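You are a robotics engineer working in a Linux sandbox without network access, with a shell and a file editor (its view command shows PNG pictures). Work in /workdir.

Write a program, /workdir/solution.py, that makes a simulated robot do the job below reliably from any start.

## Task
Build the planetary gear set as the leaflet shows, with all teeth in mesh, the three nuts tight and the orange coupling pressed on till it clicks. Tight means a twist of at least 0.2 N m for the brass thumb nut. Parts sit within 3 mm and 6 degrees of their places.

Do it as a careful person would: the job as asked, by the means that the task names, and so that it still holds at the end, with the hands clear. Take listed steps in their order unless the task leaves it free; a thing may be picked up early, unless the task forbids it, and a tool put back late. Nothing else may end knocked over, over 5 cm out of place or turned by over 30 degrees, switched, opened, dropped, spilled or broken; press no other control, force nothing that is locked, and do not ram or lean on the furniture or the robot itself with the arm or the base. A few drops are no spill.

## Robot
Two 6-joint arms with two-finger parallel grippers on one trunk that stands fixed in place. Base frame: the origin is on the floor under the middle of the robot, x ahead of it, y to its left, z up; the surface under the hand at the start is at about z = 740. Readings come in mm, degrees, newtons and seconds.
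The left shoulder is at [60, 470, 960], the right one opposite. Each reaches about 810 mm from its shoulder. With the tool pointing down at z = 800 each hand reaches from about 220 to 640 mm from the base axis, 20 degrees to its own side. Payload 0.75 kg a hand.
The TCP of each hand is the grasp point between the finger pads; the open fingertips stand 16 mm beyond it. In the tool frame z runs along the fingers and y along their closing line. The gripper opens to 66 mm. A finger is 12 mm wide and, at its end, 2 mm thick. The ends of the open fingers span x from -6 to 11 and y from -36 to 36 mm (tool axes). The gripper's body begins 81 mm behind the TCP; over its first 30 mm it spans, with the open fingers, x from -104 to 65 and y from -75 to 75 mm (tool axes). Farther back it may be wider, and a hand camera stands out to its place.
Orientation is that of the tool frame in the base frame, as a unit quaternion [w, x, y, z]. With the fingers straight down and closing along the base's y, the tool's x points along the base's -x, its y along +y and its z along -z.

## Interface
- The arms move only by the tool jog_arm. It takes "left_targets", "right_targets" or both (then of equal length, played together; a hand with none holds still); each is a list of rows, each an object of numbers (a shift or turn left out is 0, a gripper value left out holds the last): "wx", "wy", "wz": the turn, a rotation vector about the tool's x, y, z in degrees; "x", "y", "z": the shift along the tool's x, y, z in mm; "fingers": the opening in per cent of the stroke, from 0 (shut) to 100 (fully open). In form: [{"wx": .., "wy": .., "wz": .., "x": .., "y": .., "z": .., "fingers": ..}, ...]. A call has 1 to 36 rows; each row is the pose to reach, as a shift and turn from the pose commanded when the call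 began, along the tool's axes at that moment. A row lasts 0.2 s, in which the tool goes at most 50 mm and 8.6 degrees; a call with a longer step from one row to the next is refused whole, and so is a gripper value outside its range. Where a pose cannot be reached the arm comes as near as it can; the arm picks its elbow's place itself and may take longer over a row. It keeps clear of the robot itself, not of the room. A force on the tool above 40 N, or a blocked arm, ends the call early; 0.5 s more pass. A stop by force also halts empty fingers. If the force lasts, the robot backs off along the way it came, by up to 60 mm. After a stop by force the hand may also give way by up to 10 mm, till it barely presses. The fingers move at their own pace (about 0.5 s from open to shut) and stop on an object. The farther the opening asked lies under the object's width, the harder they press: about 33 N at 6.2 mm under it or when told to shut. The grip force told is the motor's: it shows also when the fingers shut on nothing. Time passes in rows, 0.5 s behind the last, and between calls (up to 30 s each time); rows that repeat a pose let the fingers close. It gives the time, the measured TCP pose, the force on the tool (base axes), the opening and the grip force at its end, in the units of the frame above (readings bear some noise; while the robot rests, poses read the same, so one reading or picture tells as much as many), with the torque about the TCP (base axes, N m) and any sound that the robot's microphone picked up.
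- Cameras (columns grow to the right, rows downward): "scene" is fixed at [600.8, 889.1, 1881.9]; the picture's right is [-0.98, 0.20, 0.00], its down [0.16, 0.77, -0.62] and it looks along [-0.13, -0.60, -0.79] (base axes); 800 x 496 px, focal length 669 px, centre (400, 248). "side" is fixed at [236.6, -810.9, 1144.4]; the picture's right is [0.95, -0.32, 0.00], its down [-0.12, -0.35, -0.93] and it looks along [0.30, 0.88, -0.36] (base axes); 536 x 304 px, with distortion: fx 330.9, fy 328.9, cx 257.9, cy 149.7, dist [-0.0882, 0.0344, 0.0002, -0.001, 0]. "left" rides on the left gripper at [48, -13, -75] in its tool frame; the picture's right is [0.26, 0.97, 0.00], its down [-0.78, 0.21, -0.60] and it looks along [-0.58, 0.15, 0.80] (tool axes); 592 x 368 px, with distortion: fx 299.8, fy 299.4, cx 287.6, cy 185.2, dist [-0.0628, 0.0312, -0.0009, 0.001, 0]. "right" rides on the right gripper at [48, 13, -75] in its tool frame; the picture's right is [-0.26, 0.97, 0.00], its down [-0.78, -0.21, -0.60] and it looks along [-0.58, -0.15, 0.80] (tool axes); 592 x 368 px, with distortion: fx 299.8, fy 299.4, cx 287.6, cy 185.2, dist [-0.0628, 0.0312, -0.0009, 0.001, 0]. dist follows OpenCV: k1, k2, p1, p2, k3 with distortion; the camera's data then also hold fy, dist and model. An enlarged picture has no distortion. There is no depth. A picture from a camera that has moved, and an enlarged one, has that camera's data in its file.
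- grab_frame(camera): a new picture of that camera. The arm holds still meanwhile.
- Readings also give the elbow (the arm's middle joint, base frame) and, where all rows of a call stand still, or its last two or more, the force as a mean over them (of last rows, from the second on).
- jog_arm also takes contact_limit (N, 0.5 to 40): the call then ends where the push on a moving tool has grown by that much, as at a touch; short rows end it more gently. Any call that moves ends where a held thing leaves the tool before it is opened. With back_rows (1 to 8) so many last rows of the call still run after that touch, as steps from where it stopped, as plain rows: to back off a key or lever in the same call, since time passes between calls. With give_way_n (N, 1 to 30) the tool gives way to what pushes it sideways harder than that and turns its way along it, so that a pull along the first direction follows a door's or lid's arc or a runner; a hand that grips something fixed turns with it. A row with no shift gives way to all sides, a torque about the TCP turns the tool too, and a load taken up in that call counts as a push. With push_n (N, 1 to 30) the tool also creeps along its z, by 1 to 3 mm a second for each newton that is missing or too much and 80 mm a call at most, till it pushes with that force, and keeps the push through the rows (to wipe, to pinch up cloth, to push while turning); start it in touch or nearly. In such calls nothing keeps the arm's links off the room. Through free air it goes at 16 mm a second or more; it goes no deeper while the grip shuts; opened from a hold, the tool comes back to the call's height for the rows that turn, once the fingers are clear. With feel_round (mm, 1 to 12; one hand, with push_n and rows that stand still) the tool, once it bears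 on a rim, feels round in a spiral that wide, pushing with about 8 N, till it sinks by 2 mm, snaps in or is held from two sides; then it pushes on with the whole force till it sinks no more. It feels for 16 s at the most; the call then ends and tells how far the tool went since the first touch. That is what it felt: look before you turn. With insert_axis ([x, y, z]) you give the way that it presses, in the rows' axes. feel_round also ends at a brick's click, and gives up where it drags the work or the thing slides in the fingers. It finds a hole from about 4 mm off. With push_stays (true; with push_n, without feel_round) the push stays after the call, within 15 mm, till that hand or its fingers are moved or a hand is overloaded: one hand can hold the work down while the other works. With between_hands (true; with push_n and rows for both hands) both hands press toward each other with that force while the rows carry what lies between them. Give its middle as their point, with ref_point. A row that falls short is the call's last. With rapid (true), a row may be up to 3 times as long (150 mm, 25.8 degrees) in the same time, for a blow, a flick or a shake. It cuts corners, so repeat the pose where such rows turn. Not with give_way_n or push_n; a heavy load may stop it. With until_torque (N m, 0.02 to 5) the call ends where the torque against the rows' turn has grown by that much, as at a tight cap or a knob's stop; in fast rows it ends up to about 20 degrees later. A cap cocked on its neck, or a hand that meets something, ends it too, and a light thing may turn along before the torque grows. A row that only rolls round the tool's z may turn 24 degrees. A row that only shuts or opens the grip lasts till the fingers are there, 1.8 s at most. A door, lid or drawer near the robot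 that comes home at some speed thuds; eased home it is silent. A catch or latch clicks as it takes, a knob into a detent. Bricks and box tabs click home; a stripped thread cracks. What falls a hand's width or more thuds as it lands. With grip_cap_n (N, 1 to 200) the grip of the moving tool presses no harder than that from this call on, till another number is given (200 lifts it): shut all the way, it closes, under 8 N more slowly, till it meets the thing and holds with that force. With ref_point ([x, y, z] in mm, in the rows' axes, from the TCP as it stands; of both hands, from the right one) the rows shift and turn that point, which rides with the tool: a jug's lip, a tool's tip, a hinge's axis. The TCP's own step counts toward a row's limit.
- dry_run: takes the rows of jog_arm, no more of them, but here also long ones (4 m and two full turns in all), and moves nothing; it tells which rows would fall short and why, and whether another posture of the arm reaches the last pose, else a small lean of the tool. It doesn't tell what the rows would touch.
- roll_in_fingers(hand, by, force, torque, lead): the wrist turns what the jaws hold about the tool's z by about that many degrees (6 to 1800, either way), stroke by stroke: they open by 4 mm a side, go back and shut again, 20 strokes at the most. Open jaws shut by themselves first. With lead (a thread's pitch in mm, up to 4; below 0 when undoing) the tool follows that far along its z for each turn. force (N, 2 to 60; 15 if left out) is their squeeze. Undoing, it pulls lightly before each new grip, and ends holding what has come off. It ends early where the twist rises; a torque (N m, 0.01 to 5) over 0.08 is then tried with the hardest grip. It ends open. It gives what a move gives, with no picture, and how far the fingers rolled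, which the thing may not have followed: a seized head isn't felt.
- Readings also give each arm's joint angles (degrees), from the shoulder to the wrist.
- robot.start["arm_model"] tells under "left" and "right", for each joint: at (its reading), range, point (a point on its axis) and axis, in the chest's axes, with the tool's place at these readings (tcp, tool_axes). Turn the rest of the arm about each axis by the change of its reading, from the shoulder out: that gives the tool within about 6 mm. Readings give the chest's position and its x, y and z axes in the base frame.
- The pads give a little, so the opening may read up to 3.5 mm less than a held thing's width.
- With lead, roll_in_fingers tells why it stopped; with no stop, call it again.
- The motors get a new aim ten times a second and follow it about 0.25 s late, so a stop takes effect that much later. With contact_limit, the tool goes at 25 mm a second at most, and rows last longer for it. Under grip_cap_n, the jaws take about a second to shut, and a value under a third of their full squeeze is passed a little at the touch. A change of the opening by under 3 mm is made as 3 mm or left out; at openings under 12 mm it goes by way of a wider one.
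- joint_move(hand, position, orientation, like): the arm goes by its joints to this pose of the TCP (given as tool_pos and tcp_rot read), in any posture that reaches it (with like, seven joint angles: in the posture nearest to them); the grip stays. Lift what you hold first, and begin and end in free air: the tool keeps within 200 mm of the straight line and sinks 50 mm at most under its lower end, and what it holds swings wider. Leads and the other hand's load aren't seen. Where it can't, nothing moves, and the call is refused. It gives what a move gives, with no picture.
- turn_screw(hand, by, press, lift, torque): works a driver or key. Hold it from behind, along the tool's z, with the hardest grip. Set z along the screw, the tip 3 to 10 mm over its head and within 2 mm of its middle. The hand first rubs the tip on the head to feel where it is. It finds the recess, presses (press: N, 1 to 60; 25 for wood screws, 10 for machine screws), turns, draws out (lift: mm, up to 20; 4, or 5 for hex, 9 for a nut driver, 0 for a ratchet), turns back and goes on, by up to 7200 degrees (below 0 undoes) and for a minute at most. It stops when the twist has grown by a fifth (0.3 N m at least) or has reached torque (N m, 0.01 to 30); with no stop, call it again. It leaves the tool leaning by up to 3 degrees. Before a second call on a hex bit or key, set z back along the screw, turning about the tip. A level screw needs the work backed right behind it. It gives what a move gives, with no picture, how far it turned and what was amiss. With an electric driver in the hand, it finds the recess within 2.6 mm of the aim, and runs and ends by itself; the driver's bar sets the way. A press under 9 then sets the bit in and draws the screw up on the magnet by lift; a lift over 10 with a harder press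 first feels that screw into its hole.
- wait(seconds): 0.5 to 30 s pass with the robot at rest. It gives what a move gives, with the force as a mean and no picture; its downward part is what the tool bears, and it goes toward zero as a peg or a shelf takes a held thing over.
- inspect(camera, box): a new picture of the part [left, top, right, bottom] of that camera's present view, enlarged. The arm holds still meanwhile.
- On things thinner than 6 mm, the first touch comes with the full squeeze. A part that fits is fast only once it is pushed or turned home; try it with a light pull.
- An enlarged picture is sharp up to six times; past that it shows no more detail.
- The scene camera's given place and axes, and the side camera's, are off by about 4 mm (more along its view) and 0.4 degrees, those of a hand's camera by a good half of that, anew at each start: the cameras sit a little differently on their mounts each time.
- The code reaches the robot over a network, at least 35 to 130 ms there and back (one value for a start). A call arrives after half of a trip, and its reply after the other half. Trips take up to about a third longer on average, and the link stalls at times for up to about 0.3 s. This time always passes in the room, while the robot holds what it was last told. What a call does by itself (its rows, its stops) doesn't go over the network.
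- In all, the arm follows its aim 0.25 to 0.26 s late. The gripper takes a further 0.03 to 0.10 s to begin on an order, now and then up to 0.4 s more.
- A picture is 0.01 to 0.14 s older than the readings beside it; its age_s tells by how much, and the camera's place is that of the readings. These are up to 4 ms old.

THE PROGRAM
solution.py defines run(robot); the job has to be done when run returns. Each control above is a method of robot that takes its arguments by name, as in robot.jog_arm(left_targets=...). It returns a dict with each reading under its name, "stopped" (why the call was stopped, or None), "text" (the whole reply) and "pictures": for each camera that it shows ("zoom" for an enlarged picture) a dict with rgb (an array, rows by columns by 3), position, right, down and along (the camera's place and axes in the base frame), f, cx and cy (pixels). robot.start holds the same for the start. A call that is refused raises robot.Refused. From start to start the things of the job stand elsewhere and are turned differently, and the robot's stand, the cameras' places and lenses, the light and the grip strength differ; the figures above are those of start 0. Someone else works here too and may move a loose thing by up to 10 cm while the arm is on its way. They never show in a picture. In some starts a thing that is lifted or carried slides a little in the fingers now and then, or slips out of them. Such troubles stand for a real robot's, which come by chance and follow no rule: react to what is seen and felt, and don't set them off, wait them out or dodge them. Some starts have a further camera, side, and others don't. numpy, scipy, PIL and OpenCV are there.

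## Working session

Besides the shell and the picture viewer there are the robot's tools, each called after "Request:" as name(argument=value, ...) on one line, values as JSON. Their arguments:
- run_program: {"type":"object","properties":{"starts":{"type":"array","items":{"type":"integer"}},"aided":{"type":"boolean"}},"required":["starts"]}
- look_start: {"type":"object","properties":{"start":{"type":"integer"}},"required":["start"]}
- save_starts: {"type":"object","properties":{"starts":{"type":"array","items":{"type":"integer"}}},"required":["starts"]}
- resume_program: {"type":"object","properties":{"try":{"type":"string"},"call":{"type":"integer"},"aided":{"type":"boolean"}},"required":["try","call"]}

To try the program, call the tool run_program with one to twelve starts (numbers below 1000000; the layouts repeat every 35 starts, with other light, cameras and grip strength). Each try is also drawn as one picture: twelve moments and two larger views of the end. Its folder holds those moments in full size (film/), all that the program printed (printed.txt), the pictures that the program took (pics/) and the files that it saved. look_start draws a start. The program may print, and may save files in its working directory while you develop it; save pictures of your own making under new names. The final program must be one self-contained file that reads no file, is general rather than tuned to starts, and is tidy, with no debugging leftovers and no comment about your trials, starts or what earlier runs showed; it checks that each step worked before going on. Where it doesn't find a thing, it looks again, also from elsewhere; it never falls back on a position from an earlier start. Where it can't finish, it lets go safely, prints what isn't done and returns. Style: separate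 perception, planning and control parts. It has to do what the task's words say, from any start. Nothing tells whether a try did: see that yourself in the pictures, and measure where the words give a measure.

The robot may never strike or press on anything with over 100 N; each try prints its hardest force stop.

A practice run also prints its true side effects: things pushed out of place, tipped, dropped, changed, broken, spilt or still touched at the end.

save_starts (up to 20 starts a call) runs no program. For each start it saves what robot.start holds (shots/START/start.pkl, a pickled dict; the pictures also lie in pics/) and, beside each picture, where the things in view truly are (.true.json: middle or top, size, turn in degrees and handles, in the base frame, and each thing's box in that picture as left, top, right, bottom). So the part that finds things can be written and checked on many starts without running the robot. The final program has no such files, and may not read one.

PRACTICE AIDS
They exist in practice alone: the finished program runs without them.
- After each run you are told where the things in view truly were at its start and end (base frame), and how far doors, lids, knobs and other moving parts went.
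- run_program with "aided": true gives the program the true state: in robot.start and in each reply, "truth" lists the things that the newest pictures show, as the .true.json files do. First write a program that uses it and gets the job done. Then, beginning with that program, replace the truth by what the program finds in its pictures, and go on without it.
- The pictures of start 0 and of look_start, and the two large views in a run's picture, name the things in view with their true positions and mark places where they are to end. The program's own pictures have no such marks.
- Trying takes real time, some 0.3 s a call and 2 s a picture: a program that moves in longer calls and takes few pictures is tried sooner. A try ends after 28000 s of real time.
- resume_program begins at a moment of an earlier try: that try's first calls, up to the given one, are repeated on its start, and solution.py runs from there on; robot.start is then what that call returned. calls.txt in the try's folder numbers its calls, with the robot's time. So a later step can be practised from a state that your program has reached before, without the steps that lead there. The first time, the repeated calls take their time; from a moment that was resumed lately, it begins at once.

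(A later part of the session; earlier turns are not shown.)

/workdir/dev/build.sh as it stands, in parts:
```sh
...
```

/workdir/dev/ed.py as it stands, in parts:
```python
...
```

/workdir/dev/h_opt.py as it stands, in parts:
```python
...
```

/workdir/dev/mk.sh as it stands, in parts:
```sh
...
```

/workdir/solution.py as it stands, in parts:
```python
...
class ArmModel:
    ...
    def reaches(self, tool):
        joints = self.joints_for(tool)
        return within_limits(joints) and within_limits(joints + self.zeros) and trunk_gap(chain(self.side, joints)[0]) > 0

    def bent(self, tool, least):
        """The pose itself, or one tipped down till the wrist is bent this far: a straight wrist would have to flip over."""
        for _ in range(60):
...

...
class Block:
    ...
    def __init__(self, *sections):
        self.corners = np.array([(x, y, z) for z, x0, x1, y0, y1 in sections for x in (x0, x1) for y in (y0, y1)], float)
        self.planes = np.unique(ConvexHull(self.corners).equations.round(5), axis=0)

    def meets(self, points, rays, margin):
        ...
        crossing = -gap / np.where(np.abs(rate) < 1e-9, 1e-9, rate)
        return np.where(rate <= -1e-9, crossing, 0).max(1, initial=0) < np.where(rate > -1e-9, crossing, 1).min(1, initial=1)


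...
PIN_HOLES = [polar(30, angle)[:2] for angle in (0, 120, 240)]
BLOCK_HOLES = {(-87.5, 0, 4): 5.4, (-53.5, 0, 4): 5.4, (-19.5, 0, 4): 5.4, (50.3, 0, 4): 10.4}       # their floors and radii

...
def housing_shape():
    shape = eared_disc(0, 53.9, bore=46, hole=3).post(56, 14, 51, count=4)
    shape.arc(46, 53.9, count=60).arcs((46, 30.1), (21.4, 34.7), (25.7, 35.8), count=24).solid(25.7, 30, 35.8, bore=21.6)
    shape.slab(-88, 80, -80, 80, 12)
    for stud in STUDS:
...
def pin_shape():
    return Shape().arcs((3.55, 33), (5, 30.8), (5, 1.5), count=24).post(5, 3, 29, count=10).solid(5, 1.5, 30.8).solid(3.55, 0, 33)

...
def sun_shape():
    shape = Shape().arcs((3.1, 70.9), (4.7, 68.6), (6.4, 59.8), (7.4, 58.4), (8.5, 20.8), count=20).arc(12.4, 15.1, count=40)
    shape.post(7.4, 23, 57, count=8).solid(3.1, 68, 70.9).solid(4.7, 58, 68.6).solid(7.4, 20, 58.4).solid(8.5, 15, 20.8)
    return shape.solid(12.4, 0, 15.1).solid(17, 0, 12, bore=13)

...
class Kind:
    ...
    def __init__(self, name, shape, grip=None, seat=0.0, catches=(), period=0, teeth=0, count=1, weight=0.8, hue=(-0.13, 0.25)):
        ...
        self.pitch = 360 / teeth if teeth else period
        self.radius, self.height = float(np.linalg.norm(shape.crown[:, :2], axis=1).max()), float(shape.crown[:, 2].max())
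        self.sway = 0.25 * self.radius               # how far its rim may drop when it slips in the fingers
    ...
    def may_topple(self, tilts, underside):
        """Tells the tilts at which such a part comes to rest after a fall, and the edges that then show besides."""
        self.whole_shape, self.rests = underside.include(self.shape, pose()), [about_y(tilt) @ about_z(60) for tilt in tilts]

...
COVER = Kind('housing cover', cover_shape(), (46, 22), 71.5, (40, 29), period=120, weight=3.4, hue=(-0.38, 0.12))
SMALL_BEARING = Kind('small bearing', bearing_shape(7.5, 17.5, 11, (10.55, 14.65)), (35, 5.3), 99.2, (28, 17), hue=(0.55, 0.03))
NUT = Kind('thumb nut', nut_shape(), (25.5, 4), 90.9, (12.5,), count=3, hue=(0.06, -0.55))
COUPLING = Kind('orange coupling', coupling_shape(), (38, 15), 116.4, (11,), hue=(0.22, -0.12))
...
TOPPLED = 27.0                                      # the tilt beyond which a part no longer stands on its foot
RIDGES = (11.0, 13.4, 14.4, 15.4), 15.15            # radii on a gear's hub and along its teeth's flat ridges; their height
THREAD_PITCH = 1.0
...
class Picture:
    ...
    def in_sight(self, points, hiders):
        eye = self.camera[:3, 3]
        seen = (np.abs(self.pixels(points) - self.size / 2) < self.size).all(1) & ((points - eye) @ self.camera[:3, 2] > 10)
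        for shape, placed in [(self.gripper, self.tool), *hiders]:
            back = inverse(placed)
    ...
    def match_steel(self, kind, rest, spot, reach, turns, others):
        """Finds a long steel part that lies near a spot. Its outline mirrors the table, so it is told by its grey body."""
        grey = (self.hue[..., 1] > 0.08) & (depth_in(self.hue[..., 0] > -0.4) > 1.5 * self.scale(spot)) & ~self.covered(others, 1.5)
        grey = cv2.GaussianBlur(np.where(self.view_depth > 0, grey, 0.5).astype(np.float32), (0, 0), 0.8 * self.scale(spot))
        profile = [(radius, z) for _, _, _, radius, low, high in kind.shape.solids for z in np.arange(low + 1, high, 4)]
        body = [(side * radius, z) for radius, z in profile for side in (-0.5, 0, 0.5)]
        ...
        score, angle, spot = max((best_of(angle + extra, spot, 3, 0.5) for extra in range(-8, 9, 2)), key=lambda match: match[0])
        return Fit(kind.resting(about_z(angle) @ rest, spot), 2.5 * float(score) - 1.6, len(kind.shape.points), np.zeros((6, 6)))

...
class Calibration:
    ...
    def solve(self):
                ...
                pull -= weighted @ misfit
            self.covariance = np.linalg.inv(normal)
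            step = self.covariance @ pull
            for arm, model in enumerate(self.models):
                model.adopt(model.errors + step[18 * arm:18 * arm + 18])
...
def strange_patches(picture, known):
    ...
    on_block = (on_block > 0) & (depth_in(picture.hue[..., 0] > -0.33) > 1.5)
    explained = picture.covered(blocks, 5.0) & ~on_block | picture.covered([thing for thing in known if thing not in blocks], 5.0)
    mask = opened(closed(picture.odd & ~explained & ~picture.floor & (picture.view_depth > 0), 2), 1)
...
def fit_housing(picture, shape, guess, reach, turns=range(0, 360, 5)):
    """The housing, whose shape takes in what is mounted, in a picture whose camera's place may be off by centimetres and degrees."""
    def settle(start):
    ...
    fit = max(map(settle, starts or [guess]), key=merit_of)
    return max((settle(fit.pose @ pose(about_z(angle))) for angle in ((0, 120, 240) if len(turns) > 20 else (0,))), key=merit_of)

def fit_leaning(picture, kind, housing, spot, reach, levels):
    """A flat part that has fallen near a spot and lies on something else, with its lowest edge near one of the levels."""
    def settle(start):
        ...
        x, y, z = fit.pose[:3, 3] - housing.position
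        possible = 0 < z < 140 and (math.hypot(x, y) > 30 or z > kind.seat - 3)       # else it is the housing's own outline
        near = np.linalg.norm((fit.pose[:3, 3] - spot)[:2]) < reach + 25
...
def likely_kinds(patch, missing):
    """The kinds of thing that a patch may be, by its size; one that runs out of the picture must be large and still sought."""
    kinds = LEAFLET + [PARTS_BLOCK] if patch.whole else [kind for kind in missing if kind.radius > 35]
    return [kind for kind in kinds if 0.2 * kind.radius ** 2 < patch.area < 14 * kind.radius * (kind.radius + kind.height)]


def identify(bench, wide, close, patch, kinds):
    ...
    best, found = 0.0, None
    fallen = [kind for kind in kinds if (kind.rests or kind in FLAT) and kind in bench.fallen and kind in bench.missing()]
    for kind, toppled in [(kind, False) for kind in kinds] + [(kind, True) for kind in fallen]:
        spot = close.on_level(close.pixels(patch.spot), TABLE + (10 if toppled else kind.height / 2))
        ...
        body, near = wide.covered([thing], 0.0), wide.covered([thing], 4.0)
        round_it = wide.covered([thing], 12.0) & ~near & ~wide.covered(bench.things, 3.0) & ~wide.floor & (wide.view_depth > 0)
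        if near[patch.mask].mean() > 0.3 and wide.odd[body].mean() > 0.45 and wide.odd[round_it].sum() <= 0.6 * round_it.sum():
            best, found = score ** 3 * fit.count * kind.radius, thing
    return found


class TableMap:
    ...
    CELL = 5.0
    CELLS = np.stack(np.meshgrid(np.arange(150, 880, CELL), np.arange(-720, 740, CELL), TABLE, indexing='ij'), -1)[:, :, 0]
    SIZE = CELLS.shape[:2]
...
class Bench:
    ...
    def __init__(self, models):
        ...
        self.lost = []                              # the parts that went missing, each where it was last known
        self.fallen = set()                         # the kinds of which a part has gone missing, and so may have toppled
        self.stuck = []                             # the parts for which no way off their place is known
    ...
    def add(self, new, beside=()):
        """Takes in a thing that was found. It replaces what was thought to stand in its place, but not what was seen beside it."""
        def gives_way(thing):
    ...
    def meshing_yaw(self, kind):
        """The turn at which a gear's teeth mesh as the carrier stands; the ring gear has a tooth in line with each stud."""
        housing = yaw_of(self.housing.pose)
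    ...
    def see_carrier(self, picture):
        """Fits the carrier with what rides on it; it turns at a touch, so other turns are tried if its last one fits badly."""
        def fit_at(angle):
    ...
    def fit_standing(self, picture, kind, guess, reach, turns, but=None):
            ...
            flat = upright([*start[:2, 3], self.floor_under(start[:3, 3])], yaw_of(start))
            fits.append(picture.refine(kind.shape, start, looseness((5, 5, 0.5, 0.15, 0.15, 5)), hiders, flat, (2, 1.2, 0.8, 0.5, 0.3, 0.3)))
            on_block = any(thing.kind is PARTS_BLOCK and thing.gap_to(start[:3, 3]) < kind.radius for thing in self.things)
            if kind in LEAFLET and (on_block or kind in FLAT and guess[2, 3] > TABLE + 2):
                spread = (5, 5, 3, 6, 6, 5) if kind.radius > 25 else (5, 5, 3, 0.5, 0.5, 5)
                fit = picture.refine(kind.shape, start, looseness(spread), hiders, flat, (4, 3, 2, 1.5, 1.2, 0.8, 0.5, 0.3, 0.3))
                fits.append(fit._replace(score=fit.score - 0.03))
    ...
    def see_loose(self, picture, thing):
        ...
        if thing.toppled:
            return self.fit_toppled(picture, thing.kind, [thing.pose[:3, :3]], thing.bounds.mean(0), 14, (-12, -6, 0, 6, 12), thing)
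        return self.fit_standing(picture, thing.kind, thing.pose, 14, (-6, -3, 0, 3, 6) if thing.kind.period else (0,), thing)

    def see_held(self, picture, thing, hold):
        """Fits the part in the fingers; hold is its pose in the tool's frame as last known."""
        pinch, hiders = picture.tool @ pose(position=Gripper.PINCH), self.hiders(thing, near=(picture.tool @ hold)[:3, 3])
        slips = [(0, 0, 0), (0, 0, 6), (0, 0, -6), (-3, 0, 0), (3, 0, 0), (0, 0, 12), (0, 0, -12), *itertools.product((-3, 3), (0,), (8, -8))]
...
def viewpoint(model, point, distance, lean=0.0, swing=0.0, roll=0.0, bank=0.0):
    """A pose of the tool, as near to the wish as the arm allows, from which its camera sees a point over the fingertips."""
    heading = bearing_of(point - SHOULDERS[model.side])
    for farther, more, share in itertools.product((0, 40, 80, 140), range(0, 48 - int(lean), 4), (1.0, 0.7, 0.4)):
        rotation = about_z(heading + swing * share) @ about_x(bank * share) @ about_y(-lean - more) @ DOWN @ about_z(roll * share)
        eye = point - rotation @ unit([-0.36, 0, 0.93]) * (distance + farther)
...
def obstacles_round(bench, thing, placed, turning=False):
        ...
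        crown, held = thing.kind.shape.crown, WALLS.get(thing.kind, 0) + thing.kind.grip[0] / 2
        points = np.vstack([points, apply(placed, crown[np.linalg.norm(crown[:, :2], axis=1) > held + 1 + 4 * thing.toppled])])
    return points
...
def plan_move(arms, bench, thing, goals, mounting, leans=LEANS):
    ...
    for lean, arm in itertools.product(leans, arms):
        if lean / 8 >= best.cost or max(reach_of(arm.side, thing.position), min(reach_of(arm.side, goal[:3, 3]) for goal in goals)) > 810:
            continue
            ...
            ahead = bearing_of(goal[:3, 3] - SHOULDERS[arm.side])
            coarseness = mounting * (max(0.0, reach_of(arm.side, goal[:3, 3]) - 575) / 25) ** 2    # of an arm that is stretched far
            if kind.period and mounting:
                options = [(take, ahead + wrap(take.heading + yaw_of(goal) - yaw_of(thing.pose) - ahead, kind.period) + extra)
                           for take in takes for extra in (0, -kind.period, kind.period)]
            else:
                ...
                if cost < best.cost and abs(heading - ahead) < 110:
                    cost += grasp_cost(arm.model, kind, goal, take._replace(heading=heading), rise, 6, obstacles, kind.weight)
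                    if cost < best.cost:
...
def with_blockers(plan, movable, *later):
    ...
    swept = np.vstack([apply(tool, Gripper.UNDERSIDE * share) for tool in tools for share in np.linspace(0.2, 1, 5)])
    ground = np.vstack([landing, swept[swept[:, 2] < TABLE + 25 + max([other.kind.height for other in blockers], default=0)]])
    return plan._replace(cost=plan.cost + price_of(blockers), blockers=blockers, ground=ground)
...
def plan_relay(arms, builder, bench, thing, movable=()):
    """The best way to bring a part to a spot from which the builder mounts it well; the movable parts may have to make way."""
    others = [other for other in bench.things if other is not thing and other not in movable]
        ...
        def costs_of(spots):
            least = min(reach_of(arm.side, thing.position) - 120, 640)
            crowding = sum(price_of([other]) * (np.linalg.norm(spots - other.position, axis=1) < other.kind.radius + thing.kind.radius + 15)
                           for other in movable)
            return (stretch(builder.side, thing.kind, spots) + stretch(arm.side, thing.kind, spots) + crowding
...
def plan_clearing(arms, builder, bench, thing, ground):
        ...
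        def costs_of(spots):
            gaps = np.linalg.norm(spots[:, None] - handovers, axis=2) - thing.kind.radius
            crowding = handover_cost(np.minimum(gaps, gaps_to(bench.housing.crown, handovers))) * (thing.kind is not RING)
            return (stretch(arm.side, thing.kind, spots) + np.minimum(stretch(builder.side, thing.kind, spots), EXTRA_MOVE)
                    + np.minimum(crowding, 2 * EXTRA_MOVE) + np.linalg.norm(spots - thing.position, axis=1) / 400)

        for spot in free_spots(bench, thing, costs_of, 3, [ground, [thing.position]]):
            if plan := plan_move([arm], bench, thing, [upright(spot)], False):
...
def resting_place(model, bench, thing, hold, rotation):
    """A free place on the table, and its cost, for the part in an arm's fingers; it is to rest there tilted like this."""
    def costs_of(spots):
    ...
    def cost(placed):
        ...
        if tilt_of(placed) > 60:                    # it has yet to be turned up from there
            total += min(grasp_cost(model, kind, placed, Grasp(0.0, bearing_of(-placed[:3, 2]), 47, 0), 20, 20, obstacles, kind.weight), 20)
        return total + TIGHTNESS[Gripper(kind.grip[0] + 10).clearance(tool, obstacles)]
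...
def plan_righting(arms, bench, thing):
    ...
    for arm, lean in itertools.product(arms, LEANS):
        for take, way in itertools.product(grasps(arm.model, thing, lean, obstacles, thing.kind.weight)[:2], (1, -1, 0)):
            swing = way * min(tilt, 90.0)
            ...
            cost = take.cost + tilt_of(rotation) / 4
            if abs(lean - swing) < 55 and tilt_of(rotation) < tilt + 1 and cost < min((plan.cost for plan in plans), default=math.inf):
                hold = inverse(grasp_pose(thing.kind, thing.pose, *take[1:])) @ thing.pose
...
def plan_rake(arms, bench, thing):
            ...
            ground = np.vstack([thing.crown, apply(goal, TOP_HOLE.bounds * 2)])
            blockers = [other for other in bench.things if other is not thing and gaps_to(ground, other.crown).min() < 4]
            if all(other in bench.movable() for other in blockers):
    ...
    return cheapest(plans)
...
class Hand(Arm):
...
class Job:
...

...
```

```bash
cd /workdir/dev; cat > e.py <<'EOF'
from ed import *
sub('b_kinematics',"        return within_limits(joints) and within_limits(joints + self.zeros) and trunk_gap(chain(self.side, joints)[0]) > 0",
"        free = within_limits(joints) and within_limits(joints + self.zeros)\n        return free and trunk_gap(chain(self.side, joints)[0]) > 0")
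sub('b_kinematics',"The pose itself, or one tipped down till the wrist is bent this far: a straight wrist would have to flip over.","The pose itself, or one tipped down till the wrist is bent this far: a straight wrist would flip over.")
sub('c_shape',"        self.corners = np.array([(x, y, z) for z, x0, x1, y0, y1 in sections for x in (x0, x1) for y in (y0, y1)], float)","        self.corners = np.array([(x, y, z) for z, x0, x1, y0, y1 in sections\n                                 for x in (x0, x1) for y in (y0, y1)], float)")
sub('c_shape',"        return np.where(rate <= -1e-9, crossing, 0).max(1, initial=0) < np.where(rate > -1e-9, crossing, 1).min(1, initial=1)",
"        entry = np.where(rate <= -1e-9, crossing, 0).max(1, initial=0)\n        return entry < np.where(rate > -1e-9, crossing, 1).min(1, initial=1)")
sub('d_parts',"(50.3, 0, 4): 10.4}       # their floors and radii","(50.3, 0, 4): 10.4}     # floor: radius")
sub('d_parts',"count=24).solid(25.7, 30, 35.8, bore=21.6)\n    shape.slab(","count=24)\n    shape.solid(25.7, 30, 35.8, bore=21.6).slab(")
sub('d_parts',"    return Shape().arcs((3.55, 33), (5, 30.8), (5, 1.5), count=24).post(5, 3, 29, count=10).solid(","    shape = Shape().arcs((3.55, 33), (5, 30.8), (5, 1.5), count=24).post(5, 3, 29, count=10)\n    return shape.solid(")
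sub('d_parts',"""(8.5, 20.8), count=20).arc(12.4, 15.1, count=40)
    shape.post(7.4, 23, 57, count=8).solid(""","""(8.5, 20.8), count=20)
    shape.arc(12.4, 15.1, count=40).post(7.4, 23, 57, count=8)
    shape.solid(""")
sub('d_parts',"        self.radius, self.height = float(np.linalg.norm(shape.crown[:, :2], axis=1).max()), float(shape.crown[:, 2].max())",
"        self.radius = float(np.linalg.norm(shape.crown[:, :2], axis=1).max())\n        self.height = float(shape.crown[:, 2].max())")
sub('d_parts',"        self.whole_shape, self.rests = underside.include(self.shape, pose()), [about_y(tilt) @ about_z(60) for tilt in tilts]",
"        self.whole_shape = underside.include(self.shape, pose())\n        self.rests = [about_y(tilt) @ about_z(60) for tilt in tilts]")
sub('d_parts',"(35, 5.3), 99.2, (28, 17), hue=","(35, 5.3), 99.2, (28, 17),\n                     hue=")
sub('d_parts',"# radii on a gear's hub and along its teeth's flat ridges; their height","# radii on a gear's hub and on its teeth's ridges; their height")
sub('e_fit',"        seen = (np.abs(self.pixels(points) - self.size / 2) < self.size).all(1) & ((points - eye) @ self.camera[:3, 2] > 10)",
"        seen = (np.abs(self.pixels(points) - self.size / 2) < self.size).all(1)\n        seen &= (points - eye) @ self.camera[:3, 2] > 10")
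sub('e_fit',"Finds a long steel part that lies near a spot. Its outline mirrors the table, so it is told by its grey body.","Finds a long steel part that lies near a spot. Its outline mirrors the table, so its grey body is sought.")
sub('e_fit',"""        grey = (self.hue[..., 1] > 0.08) & (depth_in(self.hue[..., 0] > -0.4) > 1.5 * self.scale(spot)) & ~self.covered(others, 1.5)
        grey = cv2.GaussianBlur(np.where(self.view_depth > 0, grey, 0.5).astype(np.float32), (0, 0), 0.8 * self.scale(spot))
""","""        scale = self.scale(spot)
        grey = (self.hue[..., 1] > 0.08) & (depth_in(self.hue[..., 0] > -0.4) > 1.5 * scale)
        grey = np.where(self.view_depth > 0, grey & ~self.covered(others, 1.5), 0.5)
        grey = cv2.GaussianBlur(grey.astype(np.float32), (0, 0), 0.8 * scale)
""")
sub('e_fit',"        return Fit(kind.resting(about_z(angle) @ rest, spot), 2.5 * float(score) - 1.6, len(kind.shape.points), np.zeros((6, 6)))",
"        placed = kind.resting(about_z(angle) @ rest, spot)\n        return Fit(placed, 2.5 * float(score) - 1.6, len(kind.shape.points), np.zeros((6, 6)))")
sub('f_calib',"            self.covariance = np.linalg.inv(normal)\n            step = self.covariance @ pull\n","            step = np.linalg.solve(normal, pull)\n")
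sub('g_find',"    explained = picture.covered(blocks, 5.0) & ~on_block | picture.covered([thing for thing in known if thing not in blocks], 5.0)",
"    explained = picture.covered([thing for thing in known if thing not in blocks], 5.0)\n    explained |= picture.covered(blocks, 5.0) & ~on_block")
sub('g_find',"The housing, whose shape takes in what is mounted, in a picture whose camera's place may be off by centimetres and degrees.","The housing, with what is mounted, in a picture whose camera's place may be off by centimetres and degrees.")
sub('g_find',"    return max((settle(fit.pose @ pose(about_z(angle))) for angle in ((0, 120, 240) if len(turns) > 20 else (0,))), key=merit_of)",
"    look_alikes = (0, 120, 240) if len(turns) > 20 else (0,)\n    return max((settle(fit.pose @ pose(about_z(angle))) for angle in look_alikes), key=merit_of)")
sub('g_find',"A flat part that has fallen near a spot and lies on something else, with its lowest edge near one of the levels.","A flat part that has fallen near a spot and leans on something, with its lowest edge near one of the levels.")
sub('g_find',"z > kind.seat - 3)       # else it is the housing's own outline","z > kind.seat - 3)     # else it is the housing's outline")
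sub('g_find',"The kinds of thing that a patch may be, by its size; one that runs out of the picture must be large and still sought.","The kinds that a patch may be, by its size; one that runs out of the picture must be large and still sought.")
sub('g_find',"    return [kind for kind in kinds if 0.2 * kind.radius","    return [kind for kind in kinds\n            if 0.2 * kind.radius")
sub('g_find',"    fallen = [kind for kind in kinds if (kind.rests or kind in FLAT)","    fallen = [kind for kind in kinds\n              if (kind.rests or kind in FLAT)")
sub('g_find',"""        round_it = wide.covered([thing], 12.0) & ~near & ~wide.covered(bench.things, 3.0) & ~wide.floor & (wide.view_depth > 0)
        if near[patch.mask].mean() > 0.3 and wide.odd[body].mean() > 0.45 and wide.odd[round_it].sum() <= 0.6 * round_it.sum():
""","""        round_it = wide.covered([thing], 12.0) & ~near & ~wide.covered(bench.things, 3.0)
        round_it &= ~wide.floor & (wide.view_depth > 0)
        stands_alone = wide.odd[round_it].sum() <= 0.6 * round_it.sum()
        if near[patch.mask].mean() > 0.3 and wide.odd[body].mean() > 0.45 and stands_alone:
""")
sub('g_find',"    CELLS = np.stack(np.meshgrid(np.arange(150, 880, CELL), np.arange(-720, 740, CELL), TABLE, indexing='ij'), -1)[:, :, 0]",
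"    AXES = np.arange(150, 880, CELL), np.arange(-720, 740, CELL), TABLE\n    CELLS = np.stack(np.meshgrid(*AXES, indexing='ij'), -1)[:, :, 0]")
sub('h_bench',"# the kinds of which a part has gone missing, and so may have toppled","# the kinds of which a part went missing, and so may have toppled")
sub('h_bench',"Takes in a thing that was found. It replaces what was thought to stand in its place, but not what was seen beside it.","Takes in a thing that was found. It replaces what was thought to stand there, but not what is beside it.")
sub('h_bench',"The turn at which a gear's teeth mesh as the carrier stands; the ring gear has a tooth in line with each stud.","The turn at which a gear's teeth mesh as the carrier stands; the ring has a tooth in line with each stud.")
sub('h_bench',"Fits the carrier with what rides on it; it turns at a touch, so other turns are tried if its last one fits badly.","Fits the carrier with what rides on it. It turns at a touch, so other turns are tried if need be.")
sub('h_bench',"""            fits.append(picture.refine(kind.shape, start, looseness((5, 5, 0.5, 0.15, 0.15, 5)), hiders, flat, (2, 1.2, 0.8, 0.5, 0.3, 0.3)))
""","""            loose = looseness((5, 5, 0.5, 0.15, 0.15, 5))
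            fits.append(picture.refine(kind.shape, start, loose, hiders, flat, (2, 1.2, 0.8, 0.5, 0.3, 0.3)))
""")
sub('h_bench',"""                spread = (5, 5, 3, 6, 6, 5) if kind.radius > 25 else (5, 5, 3, 0.5, 0.5, 5)
                fit = picture.refine(kind.shape, start, looseness(spread), hiders, flat,""","""                loose = looseness((5, 5, 3, 6, 6, 5) if kind.radius > 25 else (5, 5, 3, 0.5, 0.5, 5))
                fit = picture.refine(kind.shape, start, loose, hiders, flat,""")
sub('h_bench',"""            return self.fit_toppled(picture, thing.kind, [thing.pose[:3, :3]], thing.bounds.mean(0), 14, (-12, -6, 0, 6, 12), thing)
        return self.fit_standing(picture, thing.kind, thing.pose, 14, (-6, -3, 0, 3, 6) if thing.kind.period else (0,), thing)
""","""            rests, middle = [thing.pose[:3, :3]], thing.bounds.mean(0)
            return self.fit_toppled(picture, thing.kind, rests, middle, 14, (-12, -6, 0, 6, 12), thing)
        turns = (-6, -3, 0, 3, 6) if thing.kind.period else (0,)
        return self.fit_standing(picture, thing.kind, thing.pose, 14, turns, thing)
""")
sub('h_bench',"        pinch, hiders = picture.tool @ pose(position=Gripper.PINCH), self.hiders(thing, near=(picture.tool @ hold)[:3, 3])",
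"        pinch = picture.tool @ pose(position=Gripper.PINCH)\n        hiders = self.hiders(thing, near=(picture.tool @ hold)[:3, 3])")
sub('i_plan',"A pose of the tool, as near to the wish as the arm allows, from which its camera sees a point over the fingertips.","A pose of the tool, as near to the wish as the arm allows, whose camera sees a point over the fingertips.")
sub('i_plan',"        rotation = about_z(heading + swing * share) @ about_x(bank * share) @ about_y(-lean - more) @ DOWN @ about_z(roll * share)",
"        slant = about_x(bank * share) @ about_y(-lean - more)\n        rotation = about_z(heading + swing * share) @ slant @ DOWN @ about_z(roll * share)")
sub('i_plan',"        points = np.vstack([points, apply(placed, crown[np.linalg.norm(crown[:, :2], axis=1) > held + 1 + 4 * thing.toppled])])",
"        stands_out = np.linalg.norm(crown[:, :2], axis=1) > held + 1 + 4 * thing.toppled\n        points = np.vstack([points, apply(placed, crown[stands_out])])")
sub('i_plan',"        if lean / 8 >= best.cost or max(reach_of(arm.side, thing.position), min(reach_of(arm.side, goal[:3, 3]) for goal in goals)) > 810:",
"        reach = max(reach_of(arm.side, thing.position), min(reach_of(arm.side, goal[:3, 3]) for goal in goals))\n        if lean / 8 >= best.cost or reach > 810:")
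sub('i_plan',"** 2    # of an arm that is stretched far","** 2     # of a stretched arm")
sub('i_plan',"""                options = [(take, ahead + wrap(take.heading + yaw_of(goal) - yaw_of(thing.pose) - ahead, kind.period) + extra)
""","""                swing = yaw_of(goal) - yaw_of(thing.pose)
                options = [(take, ahead + wrap(take.heading + swing - ahead, kind.period) + extra)
""")
sub('i_plan',"                    cost += grasp_cost(arm.model, kind, goal, take._replace(heading=heading), rise, 6, obstacles, kind.weight)",
"                    give = take._replace(heading=heading)\n                    cost += grasp_cost(arm.model, kind, goal, give, rise, 6, obstacles, kind.weight)")
sub('i_plan',"    ground = np.vstack([landing, swept[swept[:, 2] < TABLE + 25 + max([other.kind.height for other in blockers], default=0)]])",
"    tallest = max([other.kind.height for other in blockers], default=0)\n    ground = np.vstack([landing, swept[swept[:, 2] < TABLE + 25 + tallest]])")
sub('i_plan',"The best way to bring a part to a spot from which the builder mounts it well; the movable parts may have to make way.","The best way to bring a part to where the builder takes it well; the movable parts may have to make way.")
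sub('i_plan',"""            crowding = sum(price_of([other]) * (np.linalg.norm(spots - other.position, axis=1) < other.kind.radius + thing.kind.radius + 15)
                           for other in movable)""","""            crowding = sum(price_of([other]) * (np.linalg.norm(spots - other.position, axis=1)
                                                < other.kind.radius + thing.kind.radius + 15) for other in movable)""")
sub('i_plan',"""            crowding = handover_cost(np.minimum(gaps, gaps_to(bench.housing.crown, handovers))) * (thing.kind is not RING)
            return (stretch(arm.side, thing.kind, spots) + np.minimum(stretch(builder.side, thing.kind, spots), EXTRA_MOVE)
                    + np.minimum(crowding, 2 * EXTRA_MOVE) + np.linalg.norm(spots - thing.position, axis=1) / 400)
""","""            crowding = handover_cost(np.minimum(gaps, gaps_to(bench.housing.crown, handovers)))
            return (stretch(arm.side, thing.kind, spots) + np.linalg.norm(spots - thing.position, axis=1) / 400
                    + np.minimum(stretch(builder.side, thing.kind, spots), EXTRA_MOVE)
                    + np.minimum(crowding, 2 * EXTRA_MOVE) * (thing.kind is not RING))
""")
sub('i_plan',"A free place on the table, and its cost, for the part in an arm's fingers; it is to rest there tilted like this.","A free place on the table, and its cost, for the part in an arm's fingers to rest tilted like this.")
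sub('i_plan',"            total += min(grasp_cost(model, kind, placed, Grasp(0.0, bearing_of(-placed[:3, 2]), 47, 0), 20, 20, obstacles, kind.weight), 20)",
"            later = Grasp(0.0, bearing_of(-placed[:3, 2]), 47, 0)\n            total += min(grasp_cost(model, kind, placed, later, 20, 20, obstacles, kind.weight), 20)")
sub('i_plan',"        for take, way in itertools.product(grasps(arm.model, thing, lean, obstacles, thing.kind.weight)[:2], (1, -1, 0)):",
"        takes = grasps(arm.model, thing, lean, obstacles, thing.kind.weight)[:2]\n        for take, way in itertools.product(takes, (1, -1, 0)):")
sub('i_plan',"            if abs(lean - swing) < 55 and tilt_of(rotation) < tilt + 1 and cost < min((plan.cost for plan in plans), default=math.inf):",
"            least = min((plan.cost for plan in plans), default=math.inf)\n            if abs(lean - swing) < 55 and tilt_of(rotation) < tilt + 1 and cost < least:")
sub('i_plan',"            blockers = [other for other in bench.things if other is not thing and gaps_to(ground","            blockers = [other for other in bench.things\n                        if other is not thing and gaps_to(ground")
sub('i_plan',"                plans.append(Plan(cost + price_of(blockers), 'rake', arm, thing, take._replace(side=hole), goal, blockers, ground))",
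"                grasp = take._replace(side=hole)\n                plans.append(Plan(cost + price_of(blockers), 'rake', arm, thing, grasp, goal, blockers, ground))")
sub('i_plan',"The next step toward mounting one of these like parts; each way round is weighed only if the simpler ones are awkward.","The next step toward mounting one of these like parts; detours are weighed only if simpler ways are awkward.")
sub('i_plan',"The pose itself, or one as much nearer to the shoulder, farther from the trunk or tipped down as the arm needs.","The pose itself, or one nearer to the shoulder, farther from the trunk or tipped down, as the arm needs.")
sub('k_hand',"        stopped = self.follow(between(self.tool, within_reach(self.model, over), 8), opening=opening) or self.glide(tool, 8)",
"        stopped = self.follow(between(self.tool, within_reach(self.model, over), 8), opening=opening)\n        stopped = stopped or self.glide(tool, 8)")
sub('k_hand',"        thing.pose = pose(aligning(thing.pose[:3, 2], goal[:3, 2]) @ thing.pose[:3, :3], [*thing.position[:2], goal[2, 3]])",
"        settling = aligning(thing.pose[:3, 2], goal[:3, 2])\n        thing.pose = pose(settling @ thing.pose[:3, :3], [*thing.position[:2], goal[2, 3]])")
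sub('k_hand',"                self.stopped(self.follow(between(self.tool, self.over(goal, np.clip(offset[2] - 1, height - 1.5, height + 2)), 1.5, 0.7)))",
"                aim = self.over(goal, np.clip(offset[2] - 1, height - 1.5, height + 2))\n                self.stopped(self.follow(between(self.tool, aim, 1.5, 0.7)))")
sub('k_hand',"Turns the nut slowly with a firm grip, and in small steps once it resists; tells whether it has come tight.","Turns the nut slowly with a firm grip, and in small steps once it resists; tells whether it came tight.")
sub('k_hand',"                    if most > 0.15 and step == 9 or most > NUT_TORQUE + 0.06 or most > max(NUT_TORQUE, self.twist + 0.08):",
"                    slipped = most > max(NUT_TORQUE, self.twist + 0.08)\n                    if most > 0.15 and step == 9 or most > NUT_TORQUE + 0.06 or slipped:")
sub('k_hand',"else fit.pose        # these have next to no play","else fit.pose     # these have no play")
sub('k_hand',"Measures how the planets' teeth stand. One on whose teeth the ring gear would land no longer counts as mounted.","Measures how the planets' teeth stand. One that the ring gear would land on no longer counts as mounted.")
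sub('k_hand',"Grips a part that does not sit right in the housing and lifts it clear of what it caught on; gives its place.","Grips a part that sits badly in the housing and lifts it clear of what it caught on; gives its place.")
sub('l_job',"What known things hide is looked at as often as patience tells. The survey ends when all of the sought kinds are found.","What known things hide is looked at as often as patience tells. It ends when all sought kinds are found.")
sub('l_job',"                fit = fit_leaning(self.builder.look(ball(middle, 170), 0.0), kind, bench.housing, middle, 140, (8, 35, 60, 90))",
"                picture = self.builder.look(ball(middle, 170), 0.0)\n                fit = fit_leaning(picture, kind, bench.housing, middle, 140, (8, 35, 60, 90))")
sub('l_job',"""        try:
            {'mount': plan.arm.mount, 'carry': plan.arm.carry, 'drag': self.drag, 'rake': plan.arm.rake}[plan.action](plan)
""","""        actions = {'mount': plan.arm.mount, 'carry': plan.arm.carry, 'drag': self.drag, 'rake': plan.arm.rake}
        try:
            actions[plan.action](plan)
""")
EOF
python e.py && python wrap.py go | grep HAND; cd ..; ./dev/build.sh; awk 'length>120' solution.py; wc solution.py; grep -n "covariance" dev/h_*.py dev/tools.py dev/replay.py; cat dev/h_main.py | head -150
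```

```text
  2690  16308 139291 solution.py
import gzip, traceback
np.set_printoptions(linewidth=200, suppress=True, precision=1)
class G: t0 = time.time(); over = False; mishaps = 0; robot = None; job = None; fits = []; pics = 0
def log(*a):
    with open('log.txt', 'a') as f: print('%4d %6.1f' % (G.robot.n, G.robot.t), *a, file=f)
def snap(tag, pic, *items):
    im = None
    for (shape, placed, hid), col in zip(items, ((255, 0, 255), (0, 255, 255), (255, 255, 0))): im = draw(pic, shape, placed, im, col, hid)
    im = pic.rgb[:, :, ::-1].copy() if im is None else im
    cv2.putText(im, f'{G.robot.n} {tag}', (4, 14), 0, 0.5, (0, 0, 255), 1); os.makedirs('d', exist_ok=True); cv2.imwrite(f'd/{G.robot.n:04d}_{tag.split()[0]}.jpg', im)
def after(owner, name, fn):
    orig = owner[name] if isinstance(owner, dict) else getattr(owner, name)
    def g(*a, **k):
        t0 = time.time(); r = orig(*a, **k); G.dt = time.time() - t0
        fn(r, *a, **k); return r
    owner.__setitem__(name, g) if isinstance(owner, dict) else setattr(owner, name, g)
def before(owner, name, fn):
    orig = getattr(owner, name)
    def g(*a, **k):
        fn(*a, **k); return orig(*a, **k)
    setattr(owner, name, g)
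class Rec2(Rec):
    t = 0.0
    def __getattr__(s, k):
        if k.startswith('__') or k == 'r': raise AttributeError(k)
        f = getattr(s.r, k)
        def g(**kw):
            if time.time() - G.t0 > LIMIT and not G.over: G.over = True; log('!! TIME LIMIT'); raise Unfinished('time limit')
            s.n += 1; r = f(**kw); s.t = r.get('t', s.t)
            if r.get('stopped') and 'torque grew' not in r['stopped']: log('!! STOP', r['stopped'][:110])
            if r.get('heard'): log('!! heard', r['heard'])
            if k != 'inspect':
                with open('texts.txt', 'a') as ft: print(s.n, repr(r['text']), file=ft)
                with open('moves.pkl', 'ab') as fm: pickle.dump((s.n, k, kw, {a: b for a, b in r.items() if a not in ('pictures', 'text')}), fm)
            return r
        return g
def xy(p): return '(%.0f %.0f)' % (p[0], p[1])
def show_move(m): return m and '%s %s %s cost %.1f head %.0f lean %d -> %s' % (m.arm.side, m.thing.kind.name, xy(m.thing.position), m.cost, m.grasp.heading, m.grasp.lean, xy(m.goal[:3, 3]) + (' tilt %.0f>%.0f' % (tilt_of(m.thing.pose), tilt_of(m.goal)) if m.thing.toppled else ''))
def on_identify(r, bench, wide, close, patch, kinds):
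    best = sorted(G.fits, key=lambda x: -x[1].score)[:3]; G.fits = []
    hue = np.median(close.sample(close.hue, apply(r.pose, r.kind.shape.faces)), axis=0).astype(float).round(2).tolist() if r else ''
    log('identify', xy(patch.spot), 'a%.0f r%.0f' % (patch.area, patch.radius), r and r.kind.name, hue, '|', *['%s %.2f n%d' % (k.name, f.score, f.count) for k, f in best], '%.1fs' % G.dt)
    snap('id ' + (r.kind.name if r else ''), close, *([(r.shape, r.pose, ())] if r else []))
def checkpoint(j, *a):
    os.makedirs('ck', exist_ok=True); pickle.dump(dump_job(j, G.robot.n), gzip.open(f'ck/{G.robot.n:04d}.pkl', 'wb', 1))
    if G.mishaps > MOST: raise Unfinished('too many mishaps')
    if STOP and (STOP == 'setup' or a and a[0].name == STOP): raise Unfinished('stop asked')
def instrument():
    g = instrument.__globals__
    after(Bench, 'fit_standing', lambda r, s, p, kind, *a: G.fits.append((kind, r)))
    after(Bench, 'fit_toppled', lambda r, s, p, kind, *a: G.fits.append((type('K', (), dict(name='TOPPLED%.0f %s' % (tilt_of(r.pose), kind.name))), r)))
    after(g, 'identify', on_identify)
    after(g, 'fit_housing', lambda r, p, *a: log('housing fit %.2f n%d' % (r.score, r.count), xy(r.pose[:3, 3]), '%.0f' % yaw_of(r.pose)))
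    after(Hand, 'scan', lambda r, s: log('scanned', s.side, xy(s.tool[:3, 3]), 'missing', len(s.bench.missing())))
    after(Bench, 'see_loose', lambda r, s, p, t: (G.fits.clear(), log(' loose %.2f' % r.score, pose_twist(inverse(t.pose) @ r.pose)), snap('loose %.2f' % r.score, p, (t.shape, r.pose, ()))))
    after(Bench, 'see_held', lambda r, s, p, t, hold: (log(' held %.2f n%d' % (r.score, r.count), pose_twist(inverse(p.tool @ hold) @ r.pose)), snap('held %.2f' % r.score, p, (t.shape, r.pose, ()))))
    after(Bench, 'see_mounted', lambda r, s, p, t, e: (log(' seated %.2f n%d' % (r.score, r.count), pose_twist(inverse(e) @ r.pose)), snap('seated %.2f' % r.score, p, (t.kind.shape, r.pose, s.hiders(t, near=t.position)))))
    after(Bench, 'see_carrier', lambda r, s, p: setattr(G, 'carrier', 'carrier %.2f %.1f' % (r.score, yaw_of(inverse(s.housing.pose) @ r.pose))))
    after(Bench, 'see_assembly', lambda r, s, p, learn=False: (setattr(G, 'asm', 'asm %.2f n%d %s' % (r.score, r.count, (r.pose - s.calibration.housing)[:3, 3])), setattr(G, 'pic', p), learn and log(' ', G.asm, getattr(G, 'carrier', ''))))
    after(Builder, 'see_goal', lambda r, s, goal: (log(' align', s.offset(r), G.asm, getattr(G, 'carrier', '')), snap('align', G.pic, *[(x.kind.shape, x.pose, s.bench.hiders(x, near=x.position)) for x in [s.bench.housing] + s.bench.mounted(CARRIER) + [s.held]])))
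    after(Hand, 'sink', lambda r, s, goal, h, *a: log(' sink %.1f' % h, s.offset(goal), 'F', s.force))
    after(Builder, 'work_in', lambda r, s, goal, w, f: log(' ! work', w, f, s.offset(goal), 'F', s.force))
    after(Builder, 'roll', lambda r, s, a, step, o, **k: step < 20 and log(' roll %.0f' % a, 'Tz', s.reply[s.side + '_torque'][2], 'w', s.width, bool(r)))
    after(Hand, 'close_on', lambda r, s, t, g: log(' gripped w', s.width, 'F', s.reply[s.side + '_grip_force'], 'err', (s.tool - grasp_pose(t.kind, t.pose, *g[1:]))[:3, 3]))
    def on_follow(r, s, path, free=True, forces=None, **o):
        e = (s.tool - path[-1])[:3, 3]; q = s.model.joints_for(path[-1])
        with open('follow.pkl', 'ab') as f: pickle.dump(dict(n=G.robot.n, side=s.side, free=free, forces=forces is not None, goal=q, got=s.joints, cmd=solve_joints(s.side, s.command), tracked=s.tracked, sag=s.extra_sag, fr=s.extra_friction, held=s.held and s.held.kind.name, err=e, rows=len(path), stopped=r), f)
        if np.linalg.norm(e) > 4 and free and forces is None: log(' ~off', s.side[0], e, (s.joints - q).round(2).tolist(), 'sag', s.extra_sag.round(1).tolist(), s.tracked)
    after(Arm, 'follow', on_follow)
    before(Builder, 'mount', lambda s, m: log('MOUNT', show_move(m)))
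    before(Hand, 'carry', lambda s, m: log('CARRY', show_move(m)))
    before(Job, 'drag', lambda s, p: log('DRAG', show_move(p), 'side', p.grasp.side))
    after(g, 'first_step', lambda r, a, b, bench, p, *d: p and p.blockers and log('BLOCKED', p.action, show_move(p), [b.kind.name for b in p.blockers], bool(r)))
    before(Hand, 'rake', lambda s, m: log('RAKE', show_move(m))); before(Job, 'check_housing', lambda s: log('CHECK housing')); before(Job, 'find_housing_again', lambda s, h: log('REFIND housing'))
    after(Hand, 'pull', lambda r, s, t, shift: log(' pulled', shift, xy(t.position)))
    after(Builder, 'check_mesh', lambda r, s: log('MESH', r, [round(float(wrap(yaw_of(t.pose) - s.bench.meshing_yaw(PLANET), 24)), 1) for t in s.bench.things if t.kind is PLANET], G.carrier))
    before(Job, 'search', lambda s, k: log('SEARCH', k.name))
    Mishap.__init__ = lambda s, m: (log('!! MISHAP', m), setattr(G, 'mishaps', G.mishaps + 1), None)[2]
    before(Job, 'advance', checkpoint); before(Job, 'bring_housing', checkpoint)
    after(Job, 'set_up', lambda r, s: (log('SETUP', s.builder.side, 'missing', [k.name for k in s.bench.missing()], len(s.bench.things)), cv2.imwrite('map.png', map_image(s.bench))))
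    def started(r, s, robot):
        G.job = s
        if RESUME: st = min((pickle.load(gzip.open(f)) for f in RESUME), key=lambda st: abs(st['t'] - robot.start['t'])); load_job(s, st); robot.n = st['n']; robot.t = st['t']
    after(Job, '__init__', started)
core_run = run
def run(robot):
    G.t0 = time.time(); G.robot = Rec2(robot); instrument()
    try: core_run(G.robot)
    except Exception: log(traceback.format_exc()); print('crash')
    log('END real %.0f cpu %.0f' % (time.time() - G.t0, time.process_time()))
```

```bash
cd /workdir; LIMIT=6000 MOST=40 dev/mk.sh None None; wc -l solution.py; df -h /workdir | tail -1
```

```text
2832 solution.py
/dev/vda        252G   11G   71G  14% /
```

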